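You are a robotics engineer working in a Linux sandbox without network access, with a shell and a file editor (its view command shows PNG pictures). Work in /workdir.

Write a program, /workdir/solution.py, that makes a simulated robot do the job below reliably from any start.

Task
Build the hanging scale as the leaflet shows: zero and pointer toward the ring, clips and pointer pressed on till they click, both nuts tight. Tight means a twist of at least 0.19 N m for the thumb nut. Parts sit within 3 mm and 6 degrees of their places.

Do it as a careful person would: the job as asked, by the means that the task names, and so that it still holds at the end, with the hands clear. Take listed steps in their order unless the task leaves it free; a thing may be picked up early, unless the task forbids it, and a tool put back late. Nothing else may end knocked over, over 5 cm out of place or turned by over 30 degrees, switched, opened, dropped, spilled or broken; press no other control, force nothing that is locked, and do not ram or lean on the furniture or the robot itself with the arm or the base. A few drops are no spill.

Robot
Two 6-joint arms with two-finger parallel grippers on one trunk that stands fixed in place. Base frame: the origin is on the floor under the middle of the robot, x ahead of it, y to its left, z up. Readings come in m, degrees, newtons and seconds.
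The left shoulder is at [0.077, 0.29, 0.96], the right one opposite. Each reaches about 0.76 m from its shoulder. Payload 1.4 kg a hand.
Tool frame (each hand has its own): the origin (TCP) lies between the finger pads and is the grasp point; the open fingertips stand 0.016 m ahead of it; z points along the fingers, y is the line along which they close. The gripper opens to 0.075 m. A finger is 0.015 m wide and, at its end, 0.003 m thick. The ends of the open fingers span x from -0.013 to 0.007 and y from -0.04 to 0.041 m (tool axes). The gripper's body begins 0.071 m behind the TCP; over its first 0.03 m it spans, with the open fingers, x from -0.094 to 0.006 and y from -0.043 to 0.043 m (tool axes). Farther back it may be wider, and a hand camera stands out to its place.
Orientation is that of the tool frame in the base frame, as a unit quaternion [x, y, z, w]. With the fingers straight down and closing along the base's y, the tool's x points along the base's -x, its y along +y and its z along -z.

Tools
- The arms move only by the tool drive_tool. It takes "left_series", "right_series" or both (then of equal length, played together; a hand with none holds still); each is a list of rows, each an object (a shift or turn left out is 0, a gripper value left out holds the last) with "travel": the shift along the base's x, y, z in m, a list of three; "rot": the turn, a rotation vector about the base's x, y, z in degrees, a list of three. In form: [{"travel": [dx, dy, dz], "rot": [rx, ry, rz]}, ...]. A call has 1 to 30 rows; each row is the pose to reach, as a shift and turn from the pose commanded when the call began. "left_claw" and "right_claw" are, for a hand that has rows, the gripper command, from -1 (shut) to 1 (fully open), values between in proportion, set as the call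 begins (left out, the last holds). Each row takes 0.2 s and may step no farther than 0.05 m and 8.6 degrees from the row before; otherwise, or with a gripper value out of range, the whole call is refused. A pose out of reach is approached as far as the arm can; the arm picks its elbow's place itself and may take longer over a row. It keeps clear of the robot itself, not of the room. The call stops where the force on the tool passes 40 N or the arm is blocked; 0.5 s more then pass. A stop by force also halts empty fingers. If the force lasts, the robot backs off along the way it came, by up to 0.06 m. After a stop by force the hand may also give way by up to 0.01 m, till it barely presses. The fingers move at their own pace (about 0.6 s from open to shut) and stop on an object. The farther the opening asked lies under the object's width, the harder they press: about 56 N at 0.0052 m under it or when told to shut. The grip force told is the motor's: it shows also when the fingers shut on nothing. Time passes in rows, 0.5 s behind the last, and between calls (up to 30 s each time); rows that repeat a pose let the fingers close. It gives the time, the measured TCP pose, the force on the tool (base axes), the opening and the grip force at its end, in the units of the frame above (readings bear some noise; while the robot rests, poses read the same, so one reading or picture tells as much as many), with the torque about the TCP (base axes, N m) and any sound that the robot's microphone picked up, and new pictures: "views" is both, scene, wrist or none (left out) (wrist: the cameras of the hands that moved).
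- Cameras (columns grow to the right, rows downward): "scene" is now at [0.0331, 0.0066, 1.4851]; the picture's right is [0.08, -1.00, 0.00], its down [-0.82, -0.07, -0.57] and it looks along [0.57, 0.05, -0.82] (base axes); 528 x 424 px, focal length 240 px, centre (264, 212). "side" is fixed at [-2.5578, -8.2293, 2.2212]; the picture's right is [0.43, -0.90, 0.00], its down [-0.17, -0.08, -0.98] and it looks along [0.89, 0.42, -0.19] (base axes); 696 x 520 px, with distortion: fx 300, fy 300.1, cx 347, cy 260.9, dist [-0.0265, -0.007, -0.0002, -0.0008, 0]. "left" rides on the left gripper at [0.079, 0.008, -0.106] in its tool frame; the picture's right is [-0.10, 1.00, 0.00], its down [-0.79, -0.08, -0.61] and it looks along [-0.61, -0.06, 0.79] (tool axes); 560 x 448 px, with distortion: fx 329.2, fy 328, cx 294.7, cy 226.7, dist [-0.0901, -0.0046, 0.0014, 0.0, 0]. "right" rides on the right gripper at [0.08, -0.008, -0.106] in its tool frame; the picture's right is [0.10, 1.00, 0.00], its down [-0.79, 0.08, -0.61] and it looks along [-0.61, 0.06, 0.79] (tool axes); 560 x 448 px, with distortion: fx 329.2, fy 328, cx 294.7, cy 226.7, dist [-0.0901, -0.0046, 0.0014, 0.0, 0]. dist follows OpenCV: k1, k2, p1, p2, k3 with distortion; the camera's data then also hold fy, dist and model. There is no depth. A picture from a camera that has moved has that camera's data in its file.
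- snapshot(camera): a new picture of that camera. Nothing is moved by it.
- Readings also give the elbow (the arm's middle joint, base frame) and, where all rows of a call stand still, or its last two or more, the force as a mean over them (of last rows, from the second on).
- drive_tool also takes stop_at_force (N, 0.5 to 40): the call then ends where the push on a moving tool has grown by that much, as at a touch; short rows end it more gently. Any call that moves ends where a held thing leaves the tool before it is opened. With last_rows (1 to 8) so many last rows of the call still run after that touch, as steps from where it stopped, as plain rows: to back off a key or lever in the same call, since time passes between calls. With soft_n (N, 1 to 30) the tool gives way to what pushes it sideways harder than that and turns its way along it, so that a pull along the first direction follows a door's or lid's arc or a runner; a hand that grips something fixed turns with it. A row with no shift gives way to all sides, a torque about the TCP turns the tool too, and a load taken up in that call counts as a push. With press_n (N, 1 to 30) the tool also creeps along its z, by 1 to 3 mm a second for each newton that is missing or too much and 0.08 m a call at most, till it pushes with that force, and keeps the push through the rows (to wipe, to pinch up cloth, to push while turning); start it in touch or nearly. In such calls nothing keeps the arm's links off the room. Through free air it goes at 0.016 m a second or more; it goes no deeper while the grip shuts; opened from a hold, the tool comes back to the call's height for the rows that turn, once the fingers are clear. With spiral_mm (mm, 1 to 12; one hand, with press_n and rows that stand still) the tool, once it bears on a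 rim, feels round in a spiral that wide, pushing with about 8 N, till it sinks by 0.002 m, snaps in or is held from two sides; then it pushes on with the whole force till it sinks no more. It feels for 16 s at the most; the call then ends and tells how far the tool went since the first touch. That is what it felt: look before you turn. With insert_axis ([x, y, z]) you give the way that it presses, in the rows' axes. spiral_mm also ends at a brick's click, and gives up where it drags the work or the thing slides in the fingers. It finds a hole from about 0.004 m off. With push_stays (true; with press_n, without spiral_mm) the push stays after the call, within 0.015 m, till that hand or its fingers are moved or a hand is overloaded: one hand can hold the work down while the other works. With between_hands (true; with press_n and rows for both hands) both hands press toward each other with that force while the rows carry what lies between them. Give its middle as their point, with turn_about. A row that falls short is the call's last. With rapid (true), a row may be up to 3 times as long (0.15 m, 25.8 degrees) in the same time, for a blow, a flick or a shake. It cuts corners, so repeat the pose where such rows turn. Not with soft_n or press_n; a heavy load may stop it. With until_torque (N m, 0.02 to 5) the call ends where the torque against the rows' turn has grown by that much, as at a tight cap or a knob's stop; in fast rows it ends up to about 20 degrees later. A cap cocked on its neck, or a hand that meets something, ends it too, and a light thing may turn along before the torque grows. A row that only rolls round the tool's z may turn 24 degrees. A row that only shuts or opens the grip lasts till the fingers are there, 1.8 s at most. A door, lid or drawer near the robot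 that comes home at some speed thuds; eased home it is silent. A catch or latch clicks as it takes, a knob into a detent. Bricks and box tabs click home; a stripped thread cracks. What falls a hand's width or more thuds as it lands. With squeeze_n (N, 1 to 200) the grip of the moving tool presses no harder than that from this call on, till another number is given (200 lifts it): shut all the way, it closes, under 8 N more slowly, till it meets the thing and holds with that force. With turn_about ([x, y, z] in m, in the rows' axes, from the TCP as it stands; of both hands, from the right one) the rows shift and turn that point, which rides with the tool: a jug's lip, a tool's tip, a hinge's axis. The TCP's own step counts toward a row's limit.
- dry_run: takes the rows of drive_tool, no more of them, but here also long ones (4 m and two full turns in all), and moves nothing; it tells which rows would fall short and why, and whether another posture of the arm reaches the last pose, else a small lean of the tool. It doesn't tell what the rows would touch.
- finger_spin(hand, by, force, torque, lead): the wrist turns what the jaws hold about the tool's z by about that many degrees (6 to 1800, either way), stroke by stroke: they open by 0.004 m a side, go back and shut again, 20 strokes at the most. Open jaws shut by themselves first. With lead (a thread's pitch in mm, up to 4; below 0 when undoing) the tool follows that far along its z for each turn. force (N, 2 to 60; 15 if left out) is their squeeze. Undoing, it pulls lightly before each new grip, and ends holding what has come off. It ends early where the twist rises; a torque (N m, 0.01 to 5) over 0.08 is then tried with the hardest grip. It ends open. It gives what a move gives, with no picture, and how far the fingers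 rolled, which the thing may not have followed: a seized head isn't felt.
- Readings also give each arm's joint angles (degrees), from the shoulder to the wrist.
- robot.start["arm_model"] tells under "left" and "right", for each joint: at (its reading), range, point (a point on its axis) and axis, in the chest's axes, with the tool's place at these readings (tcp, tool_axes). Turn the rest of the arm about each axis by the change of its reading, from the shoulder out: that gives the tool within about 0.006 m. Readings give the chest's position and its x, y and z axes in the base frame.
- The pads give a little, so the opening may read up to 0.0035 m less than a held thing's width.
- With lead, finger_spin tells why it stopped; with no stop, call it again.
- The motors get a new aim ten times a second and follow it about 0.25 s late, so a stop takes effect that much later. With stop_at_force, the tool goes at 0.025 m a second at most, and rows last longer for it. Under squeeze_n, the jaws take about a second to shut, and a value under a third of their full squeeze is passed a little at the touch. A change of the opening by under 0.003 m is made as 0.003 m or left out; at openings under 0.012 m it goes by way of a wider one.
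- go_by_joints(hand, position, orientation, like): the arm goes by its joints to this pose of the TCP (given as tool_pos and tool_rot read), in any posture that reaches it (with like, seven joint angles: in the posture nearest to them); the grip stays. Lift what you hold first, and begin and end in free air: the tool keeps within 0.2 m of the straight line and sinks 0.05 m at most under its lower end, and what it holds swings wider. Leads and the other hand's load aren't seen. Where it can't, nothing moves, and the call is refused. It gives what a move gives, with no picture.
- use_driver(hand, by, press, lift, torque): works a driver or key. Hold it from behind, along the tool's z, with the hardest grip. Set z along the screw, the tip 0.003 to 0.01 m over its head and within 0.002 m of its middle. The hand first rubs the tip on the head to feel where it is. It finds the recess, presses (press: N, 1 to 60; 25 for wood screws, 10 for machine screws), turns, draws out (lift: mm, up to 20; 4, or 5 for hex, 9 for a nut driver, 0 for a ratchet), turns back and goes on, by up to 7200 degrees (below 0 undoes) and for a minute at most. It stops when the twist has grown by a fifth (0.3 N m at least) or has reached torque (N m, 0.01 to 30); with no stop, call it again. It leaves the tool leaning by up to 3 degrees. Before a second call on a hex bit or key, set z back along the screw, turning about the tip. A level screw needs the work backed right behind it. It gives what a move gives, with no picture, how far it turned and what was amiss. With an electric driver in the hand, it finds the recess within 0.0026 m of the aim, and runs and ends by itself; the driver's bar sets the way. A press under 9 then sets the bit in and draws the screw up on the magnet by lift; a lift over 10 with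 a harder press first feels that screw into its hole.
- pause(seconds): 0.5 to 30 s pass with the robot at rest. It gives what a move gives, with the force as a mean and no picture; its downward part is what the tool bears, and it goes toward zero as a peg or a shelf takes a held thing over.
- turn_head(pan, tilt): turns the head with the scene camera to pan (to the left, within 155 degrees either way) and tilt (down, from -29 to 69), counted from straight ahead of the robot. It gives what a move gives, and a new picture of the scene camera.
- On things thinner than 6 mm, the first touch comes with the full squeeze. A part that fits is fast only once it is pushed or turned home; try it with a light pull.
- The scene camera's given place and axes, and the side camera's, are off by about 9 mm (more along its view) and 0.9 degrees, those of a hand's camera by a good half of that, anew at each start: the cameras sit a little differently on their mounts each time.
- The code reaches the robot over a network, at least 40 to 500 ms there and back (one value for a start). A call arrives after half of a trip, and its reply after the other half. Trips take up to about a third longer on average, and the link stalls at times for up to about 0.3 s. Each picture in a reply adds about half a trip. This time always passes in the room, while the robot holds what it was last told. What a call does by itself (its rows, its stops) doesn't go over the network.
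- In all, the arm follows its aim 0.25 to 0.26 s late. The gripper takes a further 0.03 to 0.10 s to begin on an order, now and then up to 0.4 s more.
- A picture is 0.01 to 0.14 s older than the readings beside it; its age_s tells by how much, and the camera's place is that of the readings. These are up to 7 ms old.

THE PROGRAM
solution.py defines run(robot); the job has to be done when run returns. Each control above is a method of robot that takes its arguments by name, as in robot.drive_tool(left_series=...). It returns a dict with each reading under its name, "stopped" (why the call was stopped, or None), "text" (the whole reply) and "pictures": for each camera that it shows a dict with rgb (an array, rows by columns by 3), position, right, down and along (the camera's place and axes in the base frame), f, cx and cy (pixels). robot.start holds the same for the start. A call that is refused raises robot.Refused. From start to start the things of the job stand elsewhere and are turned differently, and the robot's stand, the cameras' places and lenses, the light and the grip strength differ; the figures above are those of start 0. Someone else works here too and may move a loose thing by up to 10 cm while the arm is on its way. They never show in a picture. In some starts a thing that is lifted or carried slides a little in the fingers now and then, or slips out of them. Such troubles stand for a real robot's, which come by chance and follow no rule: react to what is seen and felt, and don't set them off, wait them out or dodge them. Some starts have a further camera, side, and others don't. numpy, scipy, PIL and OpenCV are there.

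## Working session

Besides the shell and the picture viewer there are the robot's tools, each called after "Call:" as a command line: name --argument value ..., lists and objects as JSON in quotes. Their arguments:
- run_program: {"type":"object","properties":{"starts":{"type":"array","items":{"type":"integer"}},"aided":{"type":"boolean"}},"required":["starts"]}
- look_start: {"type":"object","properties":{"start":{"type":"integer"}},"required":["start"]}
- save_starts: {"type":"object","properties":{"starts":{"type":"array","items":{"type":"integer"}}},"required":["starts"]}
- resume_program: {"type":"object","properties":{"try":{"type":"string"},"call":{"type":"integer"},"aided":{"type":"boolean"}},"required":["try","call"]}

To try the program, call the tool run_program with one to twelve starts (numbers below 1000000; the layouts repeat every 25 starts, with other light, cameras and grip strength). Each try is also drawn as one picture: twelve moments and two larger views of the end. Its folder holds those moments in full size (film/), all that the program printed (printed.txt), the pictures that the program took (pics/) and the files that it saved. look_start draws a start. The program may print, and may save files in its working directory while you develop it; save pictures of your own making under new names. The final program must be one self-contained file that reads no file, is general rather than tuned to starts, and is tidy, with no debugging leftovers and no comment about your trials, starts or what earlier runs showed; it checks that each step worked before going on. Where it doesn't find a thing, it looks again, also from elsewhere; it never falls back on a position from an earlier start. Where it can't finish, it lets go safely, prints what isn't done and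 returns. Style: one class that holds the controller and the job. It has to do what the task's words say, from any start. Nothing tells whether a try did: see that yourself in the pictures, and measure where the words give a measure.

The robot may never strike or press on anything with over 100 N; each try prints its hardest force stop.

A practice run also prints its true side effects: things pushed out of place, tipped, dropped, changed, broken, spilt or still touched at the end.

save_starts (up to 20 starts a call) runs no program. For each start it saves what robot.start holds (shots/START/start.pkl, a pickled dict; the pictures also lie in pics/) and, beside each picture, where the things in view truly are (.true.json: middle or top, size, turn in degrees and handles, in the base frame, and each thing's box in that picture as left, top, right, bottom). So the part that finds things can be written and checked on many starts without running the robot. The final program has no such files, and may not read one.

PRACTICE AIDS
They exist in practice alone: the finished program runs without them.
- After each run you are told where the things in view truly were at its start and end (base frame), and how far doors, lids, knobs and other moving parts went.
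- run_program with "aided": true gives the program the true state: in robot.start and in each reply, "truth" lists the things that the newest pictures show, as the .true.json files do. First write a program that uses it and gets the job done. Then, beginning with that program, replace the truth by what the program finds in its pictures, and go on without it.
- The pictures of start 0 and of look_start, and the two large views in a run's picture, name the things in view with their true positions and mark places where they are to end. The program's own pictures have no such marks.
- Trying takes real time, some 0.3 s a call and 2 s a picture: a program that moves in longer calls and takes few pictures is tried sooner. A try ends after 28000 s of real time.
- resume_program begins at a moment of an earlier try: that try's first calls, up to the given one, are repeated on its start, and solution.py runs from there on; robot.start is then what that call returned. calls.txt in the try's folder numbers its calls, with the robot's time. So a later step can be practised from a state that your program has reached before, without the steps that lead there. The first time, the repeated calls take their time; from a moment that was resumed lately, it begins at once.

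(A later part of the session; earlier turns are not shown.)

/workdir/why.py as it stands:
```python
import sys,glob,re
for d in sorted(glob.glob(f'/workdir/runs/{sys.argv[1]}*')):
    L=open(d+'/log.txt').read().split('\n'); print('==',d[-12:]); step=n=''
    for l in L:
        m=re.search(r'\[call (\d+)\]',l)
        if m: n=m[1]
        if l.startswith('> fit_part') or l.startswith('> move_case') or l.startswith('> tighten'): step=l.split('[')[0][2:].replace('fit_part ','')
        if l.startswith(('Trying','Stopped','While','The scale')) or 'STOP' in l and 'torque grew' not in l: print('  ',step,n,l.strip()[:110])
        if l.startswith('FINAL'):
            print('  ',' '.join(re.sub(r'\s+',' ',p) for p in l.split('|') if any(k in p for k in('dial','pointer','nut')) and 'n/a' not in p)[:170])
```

```bash
cd /workdir && python why.py 056 2>&1 | cut -c1-260 | head -120; wc -l src/*.py
```

```text
== 056_start128
   tighten 0  820 Stopped, as a nut is out of reach. Not fitted: nut, nut
    dial [ 0. 0. -0.5 -1. 0. ]   pointer [-0. 1. -1. 0. 0.]   nut [ 0.3 1. 0.2 -0. 0. ]   nut [-211.7 1. 0.2 -0. 0. ]
== 056_start129
   clip 1  795 Stopped, as the clip could not be picked up. Not fitted: clip, dial, pointer, cover, nut, nut
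    dial [ 297.2 32.8 -42.5 -100. 0. ]   pointer [ 146.5 -131.9 -58. 43. 0. ]   nut [-123.1 200.4 -64.8 -0. 90. ]   nut [-335.1 200.4 -64.8 -0. 90. ]
== 056_start130
   nut 1  1296 Stopped, as the nut is out of reach. Not fitted: nut
    dial [-0.2 -1. -0.5 1. 0. ]   pointer [ 0.1 0.4 -1. 1. 0. ]   nut [ 0.1 -1.6 -5.8 -0. 0. ]   nut [-211.9 -1.6 -5.8 -0. 0. ]
== 056_start131
   hook bar 0  257 STOP 283 drive_tool stopped in row 5 (right hand): it sank and bears again, or is held from two sides; the com
   hook bar 0  257 STOP 329 drive_tool stopped in row 5 (right hand): it sank and bears again, or is held from two sides; the com
   hook bar 0  257 STOP 382 drive_tool stopped in row 5 (right hand): it sank and bears again, or is held from two sides; the com
   hook bar 0  257 STOP 433 drive_tool stopped in row 5 (right hand): it sank and bears again, or is held from two sides; the com
   pointer 0  827 Trying again: the pointer does not click.
   tighten 1  1320 The scale is built.
    dial [ 0. 0. -0.5 0. 0. ]   pointer [-0.3 0.5 -1. 0. 0. ]   nut [-0. -1. -5.8 -0. 0. ]   nut [-0.5 0.1 -5.8 -0. 0. ]
== 056_start132
   pinion 0  355 STOP 385 drive_tool stopped in row 5 (right hand): it sank and bears again, or is held from two sides; the com
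   bridge 0  409 STOP 421 drive_tool stopped in row 1 (right hand): the held thing left the tool; the commanded pose is now the
   bridge 0  409 Trying again: the hand met something, or lost its load.
   tighten 1  1005 The scale is built.
    dial [ 0.1 -1. -0.5 -1. 0. ]   pointer [-0.6 0.1 -1. -1. 0. ]   nut [-0.6 -0.1 -5.8 -0. 0. ]   nut [-0.3 -1. -5.8 -0. 0. ]
== 056_start133
   hook bar 0  155 STOP 166 drive_tool stopped in row 1 (right hand): the held thing left the tool; the commanded pose is now the
   hook bar 0  155 Trying again: the hand met something, or lost its load.
   nut 0  703 STOP 704 drive_tool stopped in row 8 (left hand): the held thing left the tool; the commanded pose is now the 
   nut 0  703 Trying again: the arm met something on its way, or lost its load.
   tighten 1  1177 The scale is built.
    dial [ 0.4 0.9 -0.5 2. 0. ]   pointer [-0.2 1.4 -1. 1. 0. ]   nut [-0. -0.2 -5.8 0. 0. ]   nut [-0.5 1.5 -5.8 -0. 0. ]
== 056_start134
   bridge 0  449 Stopped, as the bridge is out of reach. Not fitted: bridge, clip, clip, dial, pointer, cover, nut, nut
    dial [ 61.5 -527.4 -42.5 -125. 0. ]   pointer [-120.5 -522.9 -58. -13. 0. ]   nut [172. 106.3 -64.8 -0. 90. ]   nut [-40. 106.3 -64.8 -0. 90. ]
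== 056_start135
   spring 1  292 Trying again: the spring does not go on.
   tighten 1  1096 The scale is built.
    dial [ 0.5 -0.8 -0.5 -1. 0. ]   pointer [ 0.3 0.6 -1. 0. 0. ]   nut [-0.2 0.2 -5.8 -0. 0. ]   nut [ 0.2 -0.2 -5.8 0. 0. ]
== 056_start136
   tighten 1  1057 The scale is built.
    dial [ 0.6 -1.3 -0.5 1. 0. ]   pointer [-0.7 0.5 -1. 0. 0. ]   nut [-0.3 0.4 -5.8 -0. 0. ]   nut [-0.7 -0. -5.8 0. 0. ]
== 056_start142
   hanger 0  192 STOP 193 drive_tool stopped in row 3 (right hand): the held thing left the tool; the commanded pose is now the
   hanger 0  192 Trying again: the arm met something on its way, or lost its load.
   spring 1  263 STOP 299 drive_tool stopped in row 5 (left hand): it sank and bears again, or is held from two sides; the comm
   dial 0  471 Trying again: the case has moved.
   nut 0  753 STOP 763 drive_tool stopped in row 1 (left hand): the held thing left the tool; the commanded pose is now the 
   tighten 1  1078 The scale is built.
    dial [ 0. 0. -0.5 0. 0. ]   pointer [ 0.7 0.4 -1. 0. 0. ]   nut [-0.2 -0.6 -5.8 -0. 0. ]   nut [ 0.4 -0.4 -5.8 -0. 0. ]
== 056_start144
   dial 0  565 Trying again: the case has moved.
   tighten 1  1026 The scale is built.
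    dial [ 1. -0.3 -0.5 0. 0. ]   pointer [ 0.4 0.8 -1. 0. 0. ]   nut [ 0.3 -0.1 -5.8 -0. 0. ]   nut [-0.1 1.1 -5.8 -0. 0. ]
== 056_start147
   clip 1  469 Trying again: the case has moved.
   tighten 1  1005 The scale is built.
    dial [-0.6 0.8 -0.5 0. 0. ]   pointer [-0.1 0.6 -1. 1. 0. ]   nut [ 0.3 -0.8 -5.8 -0. 0. ]   nut [-0.3 0.8 -5.8 0. 0. ]
   124 src/dbg.py
     4 src/end.py
   382 src/p1.py
   232 src/p2.py
   133 src/p3.py
   316 src/p4.py
   254 src/p5.py
   204 src/p6.py
   322 src/p7.py
   326 src/p8.py
  2297 total
```

```bash
cd /workdir && cat src/p6.py
```

```text
    # ------------------------------------------------------------ planning

    def room(self, kind, tools, H, spare):
        """The cost of the gripper's nearness to things, for tool poses (rows) of each grasp (columns); nan: not asked for."""
        cost, widths = np.full(tools.shape[:2], np.inf), self.grasps[kind]['width']
        tight, loose = cv2.dilate(H, disc(1)), cv2.dilate(H, disc(4))
        for width in np.unique(widths):
            points, asked = gripper_points(max(width + spare, 13 * MM)), np.isfinite(tools[..., 0, 0]) & (widths == width)
            asked[asked] = clearance(tight, tools[asked], points) > 0
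            margin = clearance(loose, tools[asked], points - np.outer(points[:, 2] < -0.03, (0, 0, -0.006)))
            cost[asked] = 1.5 * (margin < 0)
        return cost

    def handling(self, kind, poses, H):
        """The cost of taking or leaving a part in these poses, by pose, hand and grasp."""
        tools = poses[:, None] @ self.grasps[kind]['tool']
        cost = np.stack([np.maximum(self.strain(hand, tools), self.strain(hand, raised(tools, 0.02))) for hand in HANDS], 1)
        cost += (np.maximum(slant(tools, GAZE) - 55, 0)[:, None] / 20) ** 2 + self.grasps[kind]['cost'] / 2
        tools[np.isinf(cost).all(1) | (tools[..., 2, 2] > -0.5)] = np.nan
        cost += (np.abs(poses[:, None, None, 1, 3]) - 0.45).clip(0) / 0.1
        cost += 4 * ~self.top[square(np.nan_to_num(tools[:, None, :, :2, 3]))] * (kind != 'case')
        return cost + self.room(kind, tools, H, SPARE)[:, None]

    def seat_room(self, kind, seat):
        """The cost, apart from the arms, of each grasp for fitting a part; by its alike poses in the case."""
        place, before = frame((0.5, 0, 0)), ORDER[:[k for k, _ in ORDER].index(kind) + (kind in ('spring', 'clip', 'nut'))]
        H = height_map([(SHAPES['case'], place)] + [(SHAPES[k], place @ SEATS[k][i]) for k, i in before if (k, i) != (kind, seat)], 0)
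        poses = alike(kind, SEATS[kind][seat])
        tools = poses[:, None] @ self.grasps[kind]['tool']
        tilt = slant(tools, UP)
        glancing = np.maximum(slant(tools, GAZE) - (62 if kind == 'cover' else 37), 0)
        if kind == 'nut':
            glancing += np.maximum(slant(tools, GAZE) - 14, 0) / 2
        cost = (glancing / 8) ** 2 + (tilt / (15 if kind in CLICKING else 25)) ** 2 + self.grasps[kind]['cost'] / 2
        tools[tilt > 40] = np.nan
        return poses, cost + self.room(kind, place @ tools, H, 6 * MM)

    def seating(self, kind, seat, cases):
        """The cost of fitting a part, by the case's pose, the part's alike pose, hand and grasp."""
        if (kind, seat) not in self.seats:
            self.seats[kind, seat] = self.seat_room(kind, seat)
        poses, fixed = self.seats[kind, seat]
        i, g = np.nonzero(np.isfinite(fixed))
        tools, cost = cases[:, None] @ (poses[i] @ self.grasps[kind]['tool'][g]), np.full((len(cases), len(poses), 2, fixed.shape[1]), np.inf, np.float32)
        for k, hand in enumerate(HANDS):
            cost[:, i, k, g] = fixed[i, g] + 3.5 * self.strain(hand, raised(tools, 0.025))
        return cost

    def spinning(self, index, cases):
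        """The cost of turning a nut on its stud, by the case's pose, hand, length of stroke and first pose."""
        strain = np.stack([self.strain(hand, cases[:, None] @ SEATS['nut'][index] @ SPINS) for hand in HANDS], 1)
        return np.stack([np.mean([np.roll(strain, -k, 2) for k in range(n + 1)], 0) + 16 / n - 1 for n in STROKES], 2)

    def resting(self, thing):
        """A thing's pose, raised if it was seen sunk in what it lies on. A round part is laid exactly on that."""
        kind, T = thing['kind'], thing['T']
        if kind not in ROUND:
            points = carry(T, FLESH[kind][FLESH[kind][:, 2] < MM]) if kind == 'bridge' else carry(T, POINTS[kind])
            sunk = np.median(self.ground()[cells(points[:, :2])] - points[:, 2]) * (kind == 'bridge')
            return raised(T, max(0, self.bench - points[:, 2].min(), sunk * (sunk < 4 * MM)))
        T = tilted(kind, T, min(ROUND[kind], key=lambda rest: abs(rest - np.arccos(T[2, 2].clip(-1, 1)) / DEG)))
        sunk = np.median(self.ground()[cells(footprint(kind, T))]) - carry(T, POINTS[kind])[:, 2].min()
        return raised(T, sunk) if -7 * MM < sunk < 12 * MM else thing['T']

    def inward(self):
        """For each square of the chart, how far it lies from the bench's edge."""
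        return cv2.distanceTransform(np.uint8(self.top), cv2.DIST_L2, 3) * 4 * CELL

    def reaches(self, xy):
        return np.array([length(xy - self.root[hand][:2]) for hand in HANDS])

    def free_places(self, kind, rest, H):
        """Poses in which a part can be put down on the bench with room around it: some for each hand, some for both."""
        wide, inward = kind in HANDLES, self.inward()
        bare = np.uint8((self.bare | wide & (inward < 0.02)) & (H[cells(CHART)] < self.bench + MM))
        room = cv2.distanceTransform(bare, cv2.DIST_L2, 3) * 4 * CELL
        grid = CHART[::2, ::4][(inward[::2, ::4] > (0.055 if wide else 0.045)) & (self.reaches(CHART[::2, ::4]).min(0) < 0.58)]
        i, j = square(grid[:, None] + footprint(kind, rest))
        free = (room[i, j].min(1) > 0.014) & (self.top[i, j].mean(1) > 0.72 if wide else inward[i, j].min(1) > 0.02)
        merit, picked = np.minimum(room[i, j].min(1), 0.05) - 0.3 * (np.abs(grid[:, 1]) - 0.45).clip(0), np.zeros((0, 2))
        for most, reach in zip((4, 9, 14), (self.reaches(grid).max(0), *self.reaches(grid))):
            for xy in grid[free][np.argsort((0.3 * np.abs(reach - 0.39) - merit)[free])]:
                if len(picked) < most and (length(picked - xy) > 0.055).all():
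                    picked = np.vstack([picked, xy])
        return frame(np.c_[picked, np.full(len(picked), self.bench)]) @ rest

    def stopovers(self, kind, H):
        """Poses on the bench where a part can change hands or grasps: each as its alike poses, and their handling costs."""
        H, stops = cv2.dilate(np.maximum(H, height_map([(SITE, self.site)] + self.kept, 0)), disc(2)), []
        for rest in rests(kind, 30):
            poses = np.array([alike(kind, T) for T in self.free_places(kind, rest, H)])
            if len(poses):
                cost = self.handling(kind, poses.reshape(-1, 4, 4), H)
                stops += zip(poses, np.float32(cost).reshape(*poses.shape[:2], *cost.shape[1:]))
        return stops

    def route(self, thing, final, direct=True, without=()):
        """The first move of the best way to the final costs (by hand and grasp): its cost, hand, grasp, and the part's
        pose before and after; the last is None if the move is the final one."""
        kind, H = thing['kind'], self.terrain([thing, *without])
        poses = alike(kind, self.resting(thing))
        first, via, straight = self.handling(kind, poses, H) + thing['misses'], final + np.inf, final + (0 if direct else np.inf)
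        if kind != 'case' and (first + straight).min() > first.min() + final.min() + STOPOVER:
            stops = self.stopovers(kind, H)
            through = np.array([cost.min(0) for _, cost in stops]).reshape(-1, *final.shape)
            for _ in range(3 if kind in ROUND else 2):
                rest = (through + np.minimum(final, via)).min((1, 2)) + STOPOVER
                via = (through + rest[:, None, None]).min(0, initial=np.inf)
        total = first + np.minimum(straight, via)
        i, hand, grasp = np.unravel_index(total.argmin(), total.shape)
        goal = None
        if via[hand, grasp] < straight[hand, grasp]:
            goals, costs = stops[(through[:, hand, grasp] + rest).argmin()]
            goal = goals[costs[:, hand, grasp].argmin()]
        return total.min(), HANDS[hand], grasp, poses[i], goal

    def in_the_way(self, thing, spots):
        """Whether a loose part lies too near to the scale, for each of some poses of the case."""
        x, y = np.abs((inv(spots) @ np.pad(footprint(thing['kind'], thing['T']), ((0, 0), (0, 2)), constant_values=1).T)[:, :2]).swapaxes(0, 1)
        return ((np.hypot(x, y) < 0.108) | (x < 0.03) & (y < 0.152) | (y < 0.032) & (x < 0.138)).any(1)

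    def work_spot(self, steps):
        """The pose of the case on the bench that suits these steps best."""
        loose = self.loose()
        H = self.terrain(loose + [self.case])
        grid = CHART[::2, ::4][self.inward()[::2, ::4] > 0.06]
        grid = grid[(self.reaches(grid).min(0) < 0.52) & (self.reaches(grid).max(0) < 0.7)]
        grid = grid[self.level() | (length(grid - self.case['T'][:2, 3]) > 0.19)]
        spots = (frame(np.c_[grid, np.full(len(grid), self.bench)])[:, None] @ turn('z', np.arange(0, 360, 15))).reshape(-1, 4, 4)
        shape = np.vstack([POINTS['case']] + [carry(SEATS[kind][0], POINTS[kind]) for kind in ('hook bar', 'hanger')])
        spots = spots[clearance(cv2.dilate(H, disc(7)), spots, shape[length(shape[:, :2]) > 0.084] + 0.5 * MM * UP) > 0]
        cost = (0.085 - self.inward()[square(spots[:, :2, 3])]).clip(0) / 0.012
        cost += CLEARING * sum(self.in_the_way(thing, spots) for thing in loose)
        for kind, seat in steps:
            takes = [self.handling(kind, alike(kind, self.resting(t)), H).min(0) for t in loose if t['kind'] == kind]
            take = takes[seat % len(takes)]
            take = np.minimum(take - min(take.min(), 99), STOPOVER + 2)
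            for n in range(0, len(spots), 100):
                some = spots[n:n + 100]
                cost[n:n + 100] += np.minimum((self.seating(kind, seat, some) + take).min((1, 2, 3)), 99)
                if kind == 'nut':
                    stud = (some @ SEATS[kind][seat])[:, :2, 3]
                    overhang = cv2.distanceTransform(np.uint8(~self.top), cv2.DIST_L2, 3)[square(stud)] * 4 * CELL
                    cost[n:n + 100] += np.minimum(self.spinning(seat, some).min((1, 2, 3)), 30) + overhang / 0.02
        best = np.argsort(cost)[:400]
        cost = cost[best] + (self.handling('case', self.resting(self.case)[None], H) + self.handling('case', spots[best], H)).min((1, 2))
        if not np.isfinite(cost.min(initial=np.inf)):
            raise RuntimeError('there is no place to work at')
        return spots[best[cost.argmin()]]

    def drags(self, thing):
        """Ways to draw a part along under a fingertip: hand, the tool's first and last pose, the part's pose after, cost.

        A bridge that leans on something is drawn off it."""
        kind, T = thing['kind'], self.resting(thing)
        H, slope, leaning = cv2.dilate(self.terrain([thing]), disc(3)), unit(T[:3, 2] * (1, 1, 0) + 1e-9), kind == 'bridge' and T[2, 2] < 0.95
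        if leaning:
            T = frame((*middle(kind, T)[:2], carry(T, POINTS[kind])[:, 2].min())) @ turn('z', heading(T))
        own = height_map([(SHAPES[kind][:1 if kind == 'spring' else None], T)], self.bench)
        wide, points = cv2.dilate(H, disc(5)), gripper_points(0)
        wide += np.where(wide > self.bench + MM, 8 * MM, 2 * MM)
        tips, body, margin = points[points[:, 2] > 0.011], points[points[:, 2] < -0.053], 0.03 if kind in ROUND else 0.05

        def risk(tools):
            return np.where(clearance(H, tools, points) > 0, 4.0 * (clearance(wide, tools, body) < 0), np.inf)

        def crowded(pose):
            return (H[cells(footprint(kind, pose))] > carry(T, POINTS[kind])[:, 2].min() + 3 * MM).mean()

        handles = carry(T, EYES if kind == 'spring' else np.unique([p[:3] for p in PINCHES[kind] + HANDLES.get(kind, [])], axis=0) * MM)
        handles[:, 2] = np.maximum(cv2.dilate(own, disc(3)), self.ground() + 1.5 * MM)[cells(handles[:, :2])]
        for hand in HANDS:
            for handle in handles[length(handles - self.root[hand]) < 0.8]:
                way = np.degrees(np.arctan2(*(handle - self.root[hand])[1::-1]))
                tools = turn('z', way) @ PRODS
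                lows = tips @ np.swapaxes(tools[:, :3, :3], 1, 2)
                low = lows[..., 2] < lows[..., 2].min(1, keepdims=True) + MM
                tools[:, :3, 3] = handle - (lows * low[..., None]).sum(1) / low.sum(1)[:, None]
                cost = self.strain(hand, tools) + (slant(tools, UP) / 45) ** 2 + 5 * sum(length(p - handle) < 0.025 for p in thing['drawn'])
                tools, cost = tools[np.isfinite(cost)], cost[np.isfinite(cost)]
                near = np.where(clearance(own, tools, points) > -1.5 * MM, risk(tools), np.inf)
                order = np.argsort(cost + near)[:min(np.isfinite(near).sum(), 12)]
                tools, cost, near = tools[order], cost[order], near[order]
                for angle in np.radians(way + 180 + np.arange(-90, 91, 22.5)) if len(tools) else ():
                    step, after, at, worst = 0.015 * np.array([np.cos(angle), np.sin(angle), 0]), T, handle, near
                    if leaning and step @ slope > 0.013:
                        yield hand, tools[0], frame(step) @ tools[0], frame(step) @ T, cost[0] + near[0]
                    for n in () if leaning else range(1, 11):
                        after, at, ends = trailed(kind, after, at, step), at + step, frame(n * step) @ tools
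                        worst = np.where(np.isfinite(self.strain(hand, ends)), np.maximum(worst, risk(ends)), np.inf)
                        if np.isinf(worst).all() or crowded(after) > crowded(T) * (n < 3) or not self.on_bench(middle(kind, after), margin):
                            break
                        if n % 2 == 0 and not crowded(after):
                            k = (cost + worst).argmin()
                            yield hand, tools[k], ends[k], after, cost[k] + worst[k] + 0.1 * n

    def remoteness(self, H):
        """For each square of the chart, how far a part has to be drawn from there, round obstacles, to be in easy reach."""
        steps = np.where(cv2.dilate(H[cells(CHART)], disc(6)) > self.bench + 3 * MM, 4, 1) * 4 * CELL
        far = np.where(self.reaches(CHART).min(0) < 0.56, 0, 9.0)
        for _ in range(80):
            far = np.minimum(far, np.minimum(cv2.erode(far, disc(1)) + steps, cv2.erode(far, np.ones((3, 3))) + 1.4 * steps))
        return far
```

```bash
cd /workdir && cat src/p7.py
```

```text
    # ------------------------------------------------------------ taking, putting and drawing things

    def grip(self, hand, opening):
        self.drive(hand, [self.tool(hand)] * 2, opening)

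    def lift(self, hand, height):
        self.settle(hand, raised(self.tool(hand), height), 2 * MM, 2)

    def lower(self, hand, goal, beyond):
        """Goes slowly down to a pose and tries to go beyond, so as to bear lightly on what it meets. Gives the height left."""
        end = raised(goal, -beyond)
        self.drive(hand, self.within_reach(hand, np.array([*self.straight(self.tool(hand), end, 0.004), end])))
        return self.tool(hand)[2, 3] - goal[2, 3]

    def press(self, hand, force, depth, **options):
        """Lets the tool creep straight down, through about that depth of free air, till it bears with a force."""
        self.drive(hand, [self.tool(hand)] * min(5 + int(depth / 0.0016), 30), press_n=force, insert_axis=[0, 0, -1], **options)

    def seek(self, thing):
        """Takes a close look at a loose part, and searches for it if it is no longer there."""
        kind = thing['kind']
        if kind == 'case':
            return self.seek_case()
        place = middle(kind, thing['T'])
        self.forget(thing)
        self.unseen |= length(CHART - place[:2]) < 0.13
        self.glance(place, close_range(kind))
        self.find(kind, place)
        thing.update(T=self.things[-1]['T'])
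        self.things[-1], self.views = thing, []

    def seek_case(self):
        """Looks for the case about where it was, from above, and then from elsewhere."""
        for distance in (0.3, 0.36, 0.4, 0.33, 0.3, 0.27, 0.35):
            view = self.glance(middle('case', self.case['T']), distance)
            if view and self.place_case(view):
                self.views = []
                return
        raise RuntimeError('the case is lost from sight')

    def place_case(self, view):
        """Finds the case in a view, by its dial once that is in, though it may have been pushed and turned."""
        case, dial, guesses = self.case, self.fitted('dial', 0), [self.case['T']]
        kind, seat = ('dial', dial['seat']) if dial else ('case', np.eye(4))
        own = [t for t in self.things if t is case or t['seat'] is not None]
        for _, poses in self.spot(view, kind, self.ground([case]) + seat[2, 3], own)[:1]:
            guesses.append(max(poses[0] @ inv(seat) @ turn('z', [0, 180]), key=lambda T: T[:3, 0] @ case['T'][:3, 0]))
        fits = [self.see(view, case, (12, 12, 6, 8), 40, T @ turn('z', spin)) for T in guesses for spin in (0, 7, -7)]
        found = max(fits, key=lambda found: found['share'])
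        zero = find_zero(view, found['seen'] @ seat) if dial else None
        if zero is not None:
            found = self.see(view, case, (3, 2, 1, 3), 12, self.camera(view) @ zero @ inv(seat))
        if found['share'] > 0.5:
            case['T'] = found['T']
        return found['share'] > 0.5 and (zero is not None or not dial)

    def spy(self, view, thing, errors, search):
        """Corrects the pose of a thing on the bench by a close view. Tells whether it showed."""
        kind, guess = thing['kind'], thing['T']
        if kind in ROUND:
            glancing = unit(guess[:3, 3] - self.camera(view)[:3, 3])[2] > -0.6
            guess, errors = self.resting(thing), (errors[0], 3 if glancing else 0.3, 0.3, errors[3])
        found = self.see(view, thing, errors, search, guess)
        if kind == 'bridge' and found['share'] < 0.93:
            leaning = [self.see(view, thing, errors, search, guess @ turn('x', roll)) for roll in (30, -30)]
            found = max([found] + leaning, key=lambda f: f['share'] + 0.08 * (f is found))
        if found['share'] > 0.5:
            poses = alike(kind, found['T'])
            thing['T'] = poses[length(gap(poses, thing['T'])[:, 3:]).argmin()]
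        return found['share'] > 0.5

    def sight(self, thing):
        """The direction in which a hand's camera sees what that hand holds."""
        return unit(self.pose(thing)[:3, 3] - (self.tool(thing['hand']) @ self.mount[thing['hand']])[:3, 3])

    def reckon(self, thing, height):
        """Takes a held thing to be at this height on its line of sight, as far as its size in the picture allows."""
        T, sight = self.pose(thing), self.sight(thing)
        limit = DEPTH * (2.5 if thing['felt'] else 1)
        depth = np.clip(thing['depth'] + (height - T[2, 3]) / min(sight[2], -0.2), -limit, limit)
        thing.update(hold=inv(self.tool(thing['hand'])) @ frame(sight * (depth - thing['depth'])) @ T, depth=depth)

    def swivelled(self, hand, T, turns):
        """The poses of a held thing after these turns between the pads."""
        pivot = self.tool(hand) @ frame(TIP - 3 * MM * UP)
        return pivot @ turns @ inv(pivot) @ T

    def gripped(self, thing):
        """Whether the fingers stand as far apart as a held thing is wide where it was taken."""
        return self.opening(thing['hand']) > max(self.grasps[thing['kind']]['width'][thing['grasp']] - 4.5 * MM, 0.7 * MM)

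    def check_hold(self, thing, view, play=1.5 * MM):
        """Corrects how a thing sits in the fingers by a view. Tells whether it is still there."""
        hand, kind, T, sight = thing['hand'], thing['kind'], self.pose(thing), self.sight(thing)
        last, lean = frame(-sight * thing['depth']) @ T, 1 if kind in ('dial', 'cover') else 0.05

        def better(found, guesses, errors, search, margin):
            return max([found] + [self.see(view, thing, errors, search, guess) for guess in guesses],
                       key=lambda f: f['share'] + margin * (f is found))

        found = self.see(view, thing, (0.3, 0.3, lean, 0.5), 0, last)
        if found['share'] < 0.95 * thing['share']:
            found = better(found, [last], (2, 1.5, lean, 2), 8, 0.06)
        if kind == 'cover':
            found = better(found, self.swivelled(hand, last, turn('y', [2, -2, 4, -4])), (1, 1, 1.5, 1), 0, 0.04)
        if kind == 'nut' and found['share'] < 0.5:
            found = better(found, frame(np.outer((0, 5, -5, 10, -10), sight) * MM) @ last, (1.5, 1.5, lean, 2), 12, 0.2)
        if kind not in ROUND and found['share'] < (0.35 if kind == 'pointer' else 0.5):
            turns = np.vstack([turn('y', [0, 6, -6, 15, -15]), turn('z', [5, -5])])
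            tries = [self.see(view, thing, (3, 3, 5, 4), 16, guess) for guess in self.swivelled(hand, last, turns)]
            signs = self.signs(view, MATERIALS[SHAPES[kind][0]['material']], [thing])
            found = max([found] + tries, key=lambda f: f['share'] + 2 * match(view, signs, kind, f['seen'], 0)[0] + 0.25 * (f is found))
        there = found['share'] > (0.28 if kind == 'pinion' else 0.35)
        if there:
            thing.update(hold=inv(self.tool(hand)) @ frame(sight * thing['depth']) @ found['T'], share=max(found['share'], 0.6))
            x = gap(last, found['T'])
            if length(np.cross(x[:3], sight)) < play and length(x[3:]) < ASKEW and kind != 'cover':
                self.reckon(thing, T[2, 3])
        return there and self.gripped(thing)

    def take(self, thing, hand, grasp):
        """Picks a thing up. Tells whether it is in the hand; if not, its place has been looked at anew."""
        kind = thing['kind']
        G, width = self.grasps[kind]['tool'][grasp], self.grasps[kind]['width'][grasp]
        self.make_way(hand)
        self.travel(hand, raised(thing['T'] @ G, 0.035), width + SPARE)
        view = self.look(hand)
        if not self.spy(view, thing, (8, 6, 8, 6) if kind == 'bridge' else (8, 2, 1, 5), 30):
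            self.seek(thing)
            self.shun(thing, grasp)
            return False
        if kind == 'spring' and max(self.see(view, thing, (1, 0.5, 0.3, 0.3), near=eye)['share'] for eye in EYES) < 0.55:
            self.draw_near(thing)  # that lays its eyes flat again
            return False
        for height in (0.016, 0.014):
            cost = self.handling(kind, self.resting(thing)[None], self.terrain([thing]))[0, HANDS.index(hand), grasp]
            if length(gap(self.tool(hand), thing['T'] @ G)[3:]) > ASKEW or np.isinf(cost) and height > 0.015:
                self.shun(thing, grasp)
                return False
            self.settle(hand, raised(thing['T'] @ G, height), MM, 2)
            if height > 0.015:
                self.spy(self.look(hand), thing, (2, 1.5, 1, 2), 8)
        left = self.lower(hand, thing['T'] @ G, (1 if kind in (*ROUND, 'case', 'bridge') else 6 if kind == 'cover' else 4) * MM)
        if left < 3.5 * MM:
            self.grip(hand, 0)
            if -4.5 * MM < self.opening(hand) - width < 2 * MM:
                tips = carry(self.tool(hand), gripper_points(width))[:, 2].min() - carry(thing['T'], POINTS[kind])[:, 2].min()
                thing.update(hand=hand, hold=inv(self.tool(hand)) @ raised(thing['T'], min(tips, 0)), grasp=grasp)
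                thing.update(share=1.0, depth=0, felt=False)
                self.lift(hand, 0.03)
                if self.check_hold(thing, self.look(hand), 4 * MM):
                    turned = length(untwist(thing['hold'] @ G)[3:])
                    if turned > ASKEW:
                        raise Mishap(f'the {kind} is held the wrong way')
                    if kind != 'cover' or turned < SAG:
                        return True
                self.lower(hand, thing['T'] @ G, 0)
                thing.update(hand=None)
        self.grip(hand, width + SPARE)
        self.lift(hand, 0.04)
        self.seek(thing)
        self.shun(thing, grasp)
        return False

    def shun(self, thing, grasp):
        """Makes a grasp that has failed, and those like it, dearer."""
        tools = self.grasps[thing['kind']]['tool']
        thing['misses'] = thing['misses'] + 2.0 * (length(gap(tools, tools[grasp]) * (1, 1, 1, 0.02, 0.02, 0.02)) < 0.007)

    def ease(self, hand, left, beyond):
        """Takes back most of the push that lower() left."""
        self.slide_to(hand, raised(self.tool(hand), np.clip(left + beyond - 1.5 * MM, 0, 0.012)))

    def let_go(self, thing):
        """Opens the fingers as far as there is room, and draws them off upward."""
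        hand, tool, rise = thing['hand'], self.tool(thing['hand']), 0.06 if thing['kind'] == 'case' else 0.032
        thing.update(T=self.pose(thing), hand=None)
        H, widths = cv2.dilate(self.terrain(), disc(1)), self.opening(hand) + np.array([18, 14, 11, 8]) * MM
        width = next((w for w in widths if clearance(H, raised(tool, 3 * MM)[None], gripper_points(w))[0] > 0), widths[-1])
        self.grip(hand, max(width, 13 * MM))
        self.drive(hand, self.within_reach(hand, self.straight(self.tool(hand), raised(self.tool(hand), rise), 0.006)))

    def put(self, thing, goal):
        """Puts what a hand holds down on the bench."""
        hand, kind = thing['hand'], thing['kind']
        tool = goal @ self.grasps[kind]['tool'][thing['grasp']]
        hover = (0.035 if kind == 'case' else 0.015) + max(self.bench - carry(tool @ thing['hold'], POINTS[kind])[:, 2].min(), 0)
        self.travel(hand, raised(tool, hover))
        if self.check_hold(thing, self.look(hand)):
            held = tool @ thing['hold']
            x = gap(held, goal) * (1 if kind in ROUND else (1, 1, 0, 0, 0, 1))
            if length(x[3:]) < ASKEW:
                tool = self.within_reach(hand, frame(held[:3, 3]) @ twist(x) @ frame(-held[:3, 3]) @ tool)
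        self.settle(hand, raised(tool, hover - 0.005), 1.5 * MM)
        left = self.lower(hand, tool, 4 * MM)
        self.ease(hand, left, 4 * MM)
        if kind == 'case':
            self.settle(hand, raised(tool, max(left, 0)), 1.5 * MM, 3)
        self.let_go(thing)
        if length(gap(thing['T'], goal)[3:]) < 90 * DEG:
            thing['T'] = goal
        if not self.spy(self.look(hand), thing, (6, 2, 1, 5), 20):
            self.seek(thing)

    def draw_near(self, thing):
        """Draws a part that can't be gripped where it lies to a better place, under a fingertip."""
        kind, H = thing['kind'], self.terrain([thing])
        ways = list(self.drags(thing))
        if not ways:
            raise RuntimeError(f'the {kind} is out of reach')
        far = self.remoteness(H)
        hand, first, last, after, _ = min(ways, key=lambda way: way[4] + min(
            self.handling(kind, alike(kind, way[3])[::3], H).min(), 25 + 80 * far[square(middle(kind, way[3]))]))
        before = thing['T']
        self.make_way(hand)
        self.travel(hand, raised(first, 0.025), 0)
        if self.spy(self.look(hand), thing, (8, 2, 1, 5), 30):
            shift = frame(carry(thing['T'] @ inv(before), first[:3, 3]) - first[:3, 3])
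            first, last = self.within_reach(hand, shift @ np.array([first, last]))
            for height in (0.008, MM):
                self.settle(hand, raised(first, height), MM, 2)
            self.bear(hand, [first, *self.straight(first, last, 0.004)], TIP, 4 * unit(last[:3, 3] - first[:3, 3]) - 7 * UP)
            self.lift(hand, 0.03)
            thing['T'] = after
            thing['drawn'].append(first[:3, 3])
        self.seek(thing)

    def put_aside(self, thing):
        self.fetch(thing, np.minimum(self.seating(thing['kind'], 0, self.site[None])[0].min(0), 20), False)

    def make_room(self, thing, final, direct, dear):
        """Puts other parts aside if they alone make it so dear to take a part or to pass it on. Tells whether it did."""
        kind, others = thing['kind'], [t for t in self.loose() if t is not thing and t['kind'] not in HANDLES]
        cost, _, grasp, pose, goal = self.route(thing, final, direct, others)
        if cost >= dear - 2 * CLEARING or self.kept:
            return False
        places = [pose] if goal is None else [pose, goal]
        self.kept = [(SHAPES[kind], T) for T in places]
        taken = cv2.dilate(height_map(self.kept, 0), disc(16)) > 0
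        for T in places:
            points = carry(T @ self.grasps[kind]['tool'][grasp], gripper_points(self.grasps[kind]['width'][grasp] + SPARE))
            taken[cells(points[points[:, 2] < self.bench + 0.035, :2])] = True
        way = [t for t in others if cv2.dilate(np.uint8(taken), disc(4))[cells(footprint(t['kind'], t['T']))].any()]
        try:
            for other in way:
                self.put_aside(other)
        finally:
            self.kept = []
        return bool(way)

    def fetch(self, thing, final, direct=True):
        """Gets a thing into a hand, in a grasp whose final cost is low. Not direct: puts it aside."""
        for _ in range(16):
            if thing['kind'] == 'nut' and abs(thing['T'][2, 2]) < 0.9:
                self.seek(thing)  # only a view from above tells on which of its two rests it lies
            cost, hand, grasp, pose, goal = self.route(thing, final, direct)
            if cost > final.min() + 3 * STOPOVER and self.make_room(thing, final, direct, cost):
                continue
            if np.isinf(cost):
                self.draw_near(thing)
                continue
            thing['T'] = pose
            if self.take(thing, hand, grasp):
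                if goal is not None:
                    self.put(thing, goal)
                if goal is None or not direct:
                    return
        raise RuntimeError(f"the {thing['kind']} could not be picked up")

    def level(self):
        return self.case['T'][2, 2] > np.cos(2.5 * DEG)

    def move_case(self, steps):
        """Clears a place on the bench where the arms can do these steps, and stands the case there."""
        if self.all('dial')[0]['seat'] is not None:
            raise RuntimeError('the scale has got out of reach')
        self.site, looked = self.work_spot(steps), False
        while (way := [thing for thing in self.loose() if self.in_the_way(thing, self.site[None])[0]]) or not looked:
            looked = not way
            if way:
                self.put_aside(way[0])
            for thing in self.loose() if looked and self.level() else ():
                if length(middle(thing['kind'], thing['T']) - self.site[:3, 3]) < 0.25:
                    self.seek(thing)
        for _ in range(4):
            self.fetch(self.case, self.handling('case', self.site[None], self.terrain([self.case]))[0])
            self.put(self.case, self.site)
            x = gap(self.case['T'], self.site)
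            if not self.level():
                raise Mishap('something lies under the case')
            if length(x[:2]) < 0.008 and abs(x[5]) < 5 * DEG:
                break
        else:
            raise Mishap('the case could not be stood in its place')
        self.mark_case(0)
        for hand in HANDS:
            self.measure_arm(hand, 3)
        self.site = self.case['T']

    def draw_back(self):
        """If the case has been pushed from its place, takes it by an ear and draws it back."""
        case, x, ears = self.case, gap(self.case['T'], self.site), frame(0.04 * UP)
        if length(x[:2]) < 0.015 and abs(x[5]) < 10 * DEG or not self.level():
            return
        cost = self.handling('cover', np.array([case['T'], *self.straight(case['T'], self.site)]) @ ears, self.terrain([case])).max(0)
        if np.isinf(cost.min()):
            return
        k, grasp = np.unravel_index(cost.argmin(), cost.shape)
        hand, G = HANDS[k], ears @ self.grasps['cover']['tool'][grasp]
        self.make_way(hand)
        self.travel(hand, raised(case['T'] @ G, 0.065), 0.04)
        if not self.check_case(self.look(hand)):
            raise Mishap('the case has moved')
        self.settle(hand, raised(case['T'] @ G, 0.058), MM, 2)
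        self.lower(hand, case['T'] @ G, 0)
        self.grip(hand, 0)
        self.drive(hand, self.straight(case['T'], self.site, 0.005) @ G)
        self.grip(hand, 0.04)
        self.lift(hand, 0.06)
        case['T'] = self.site
        self.seek_case()
```

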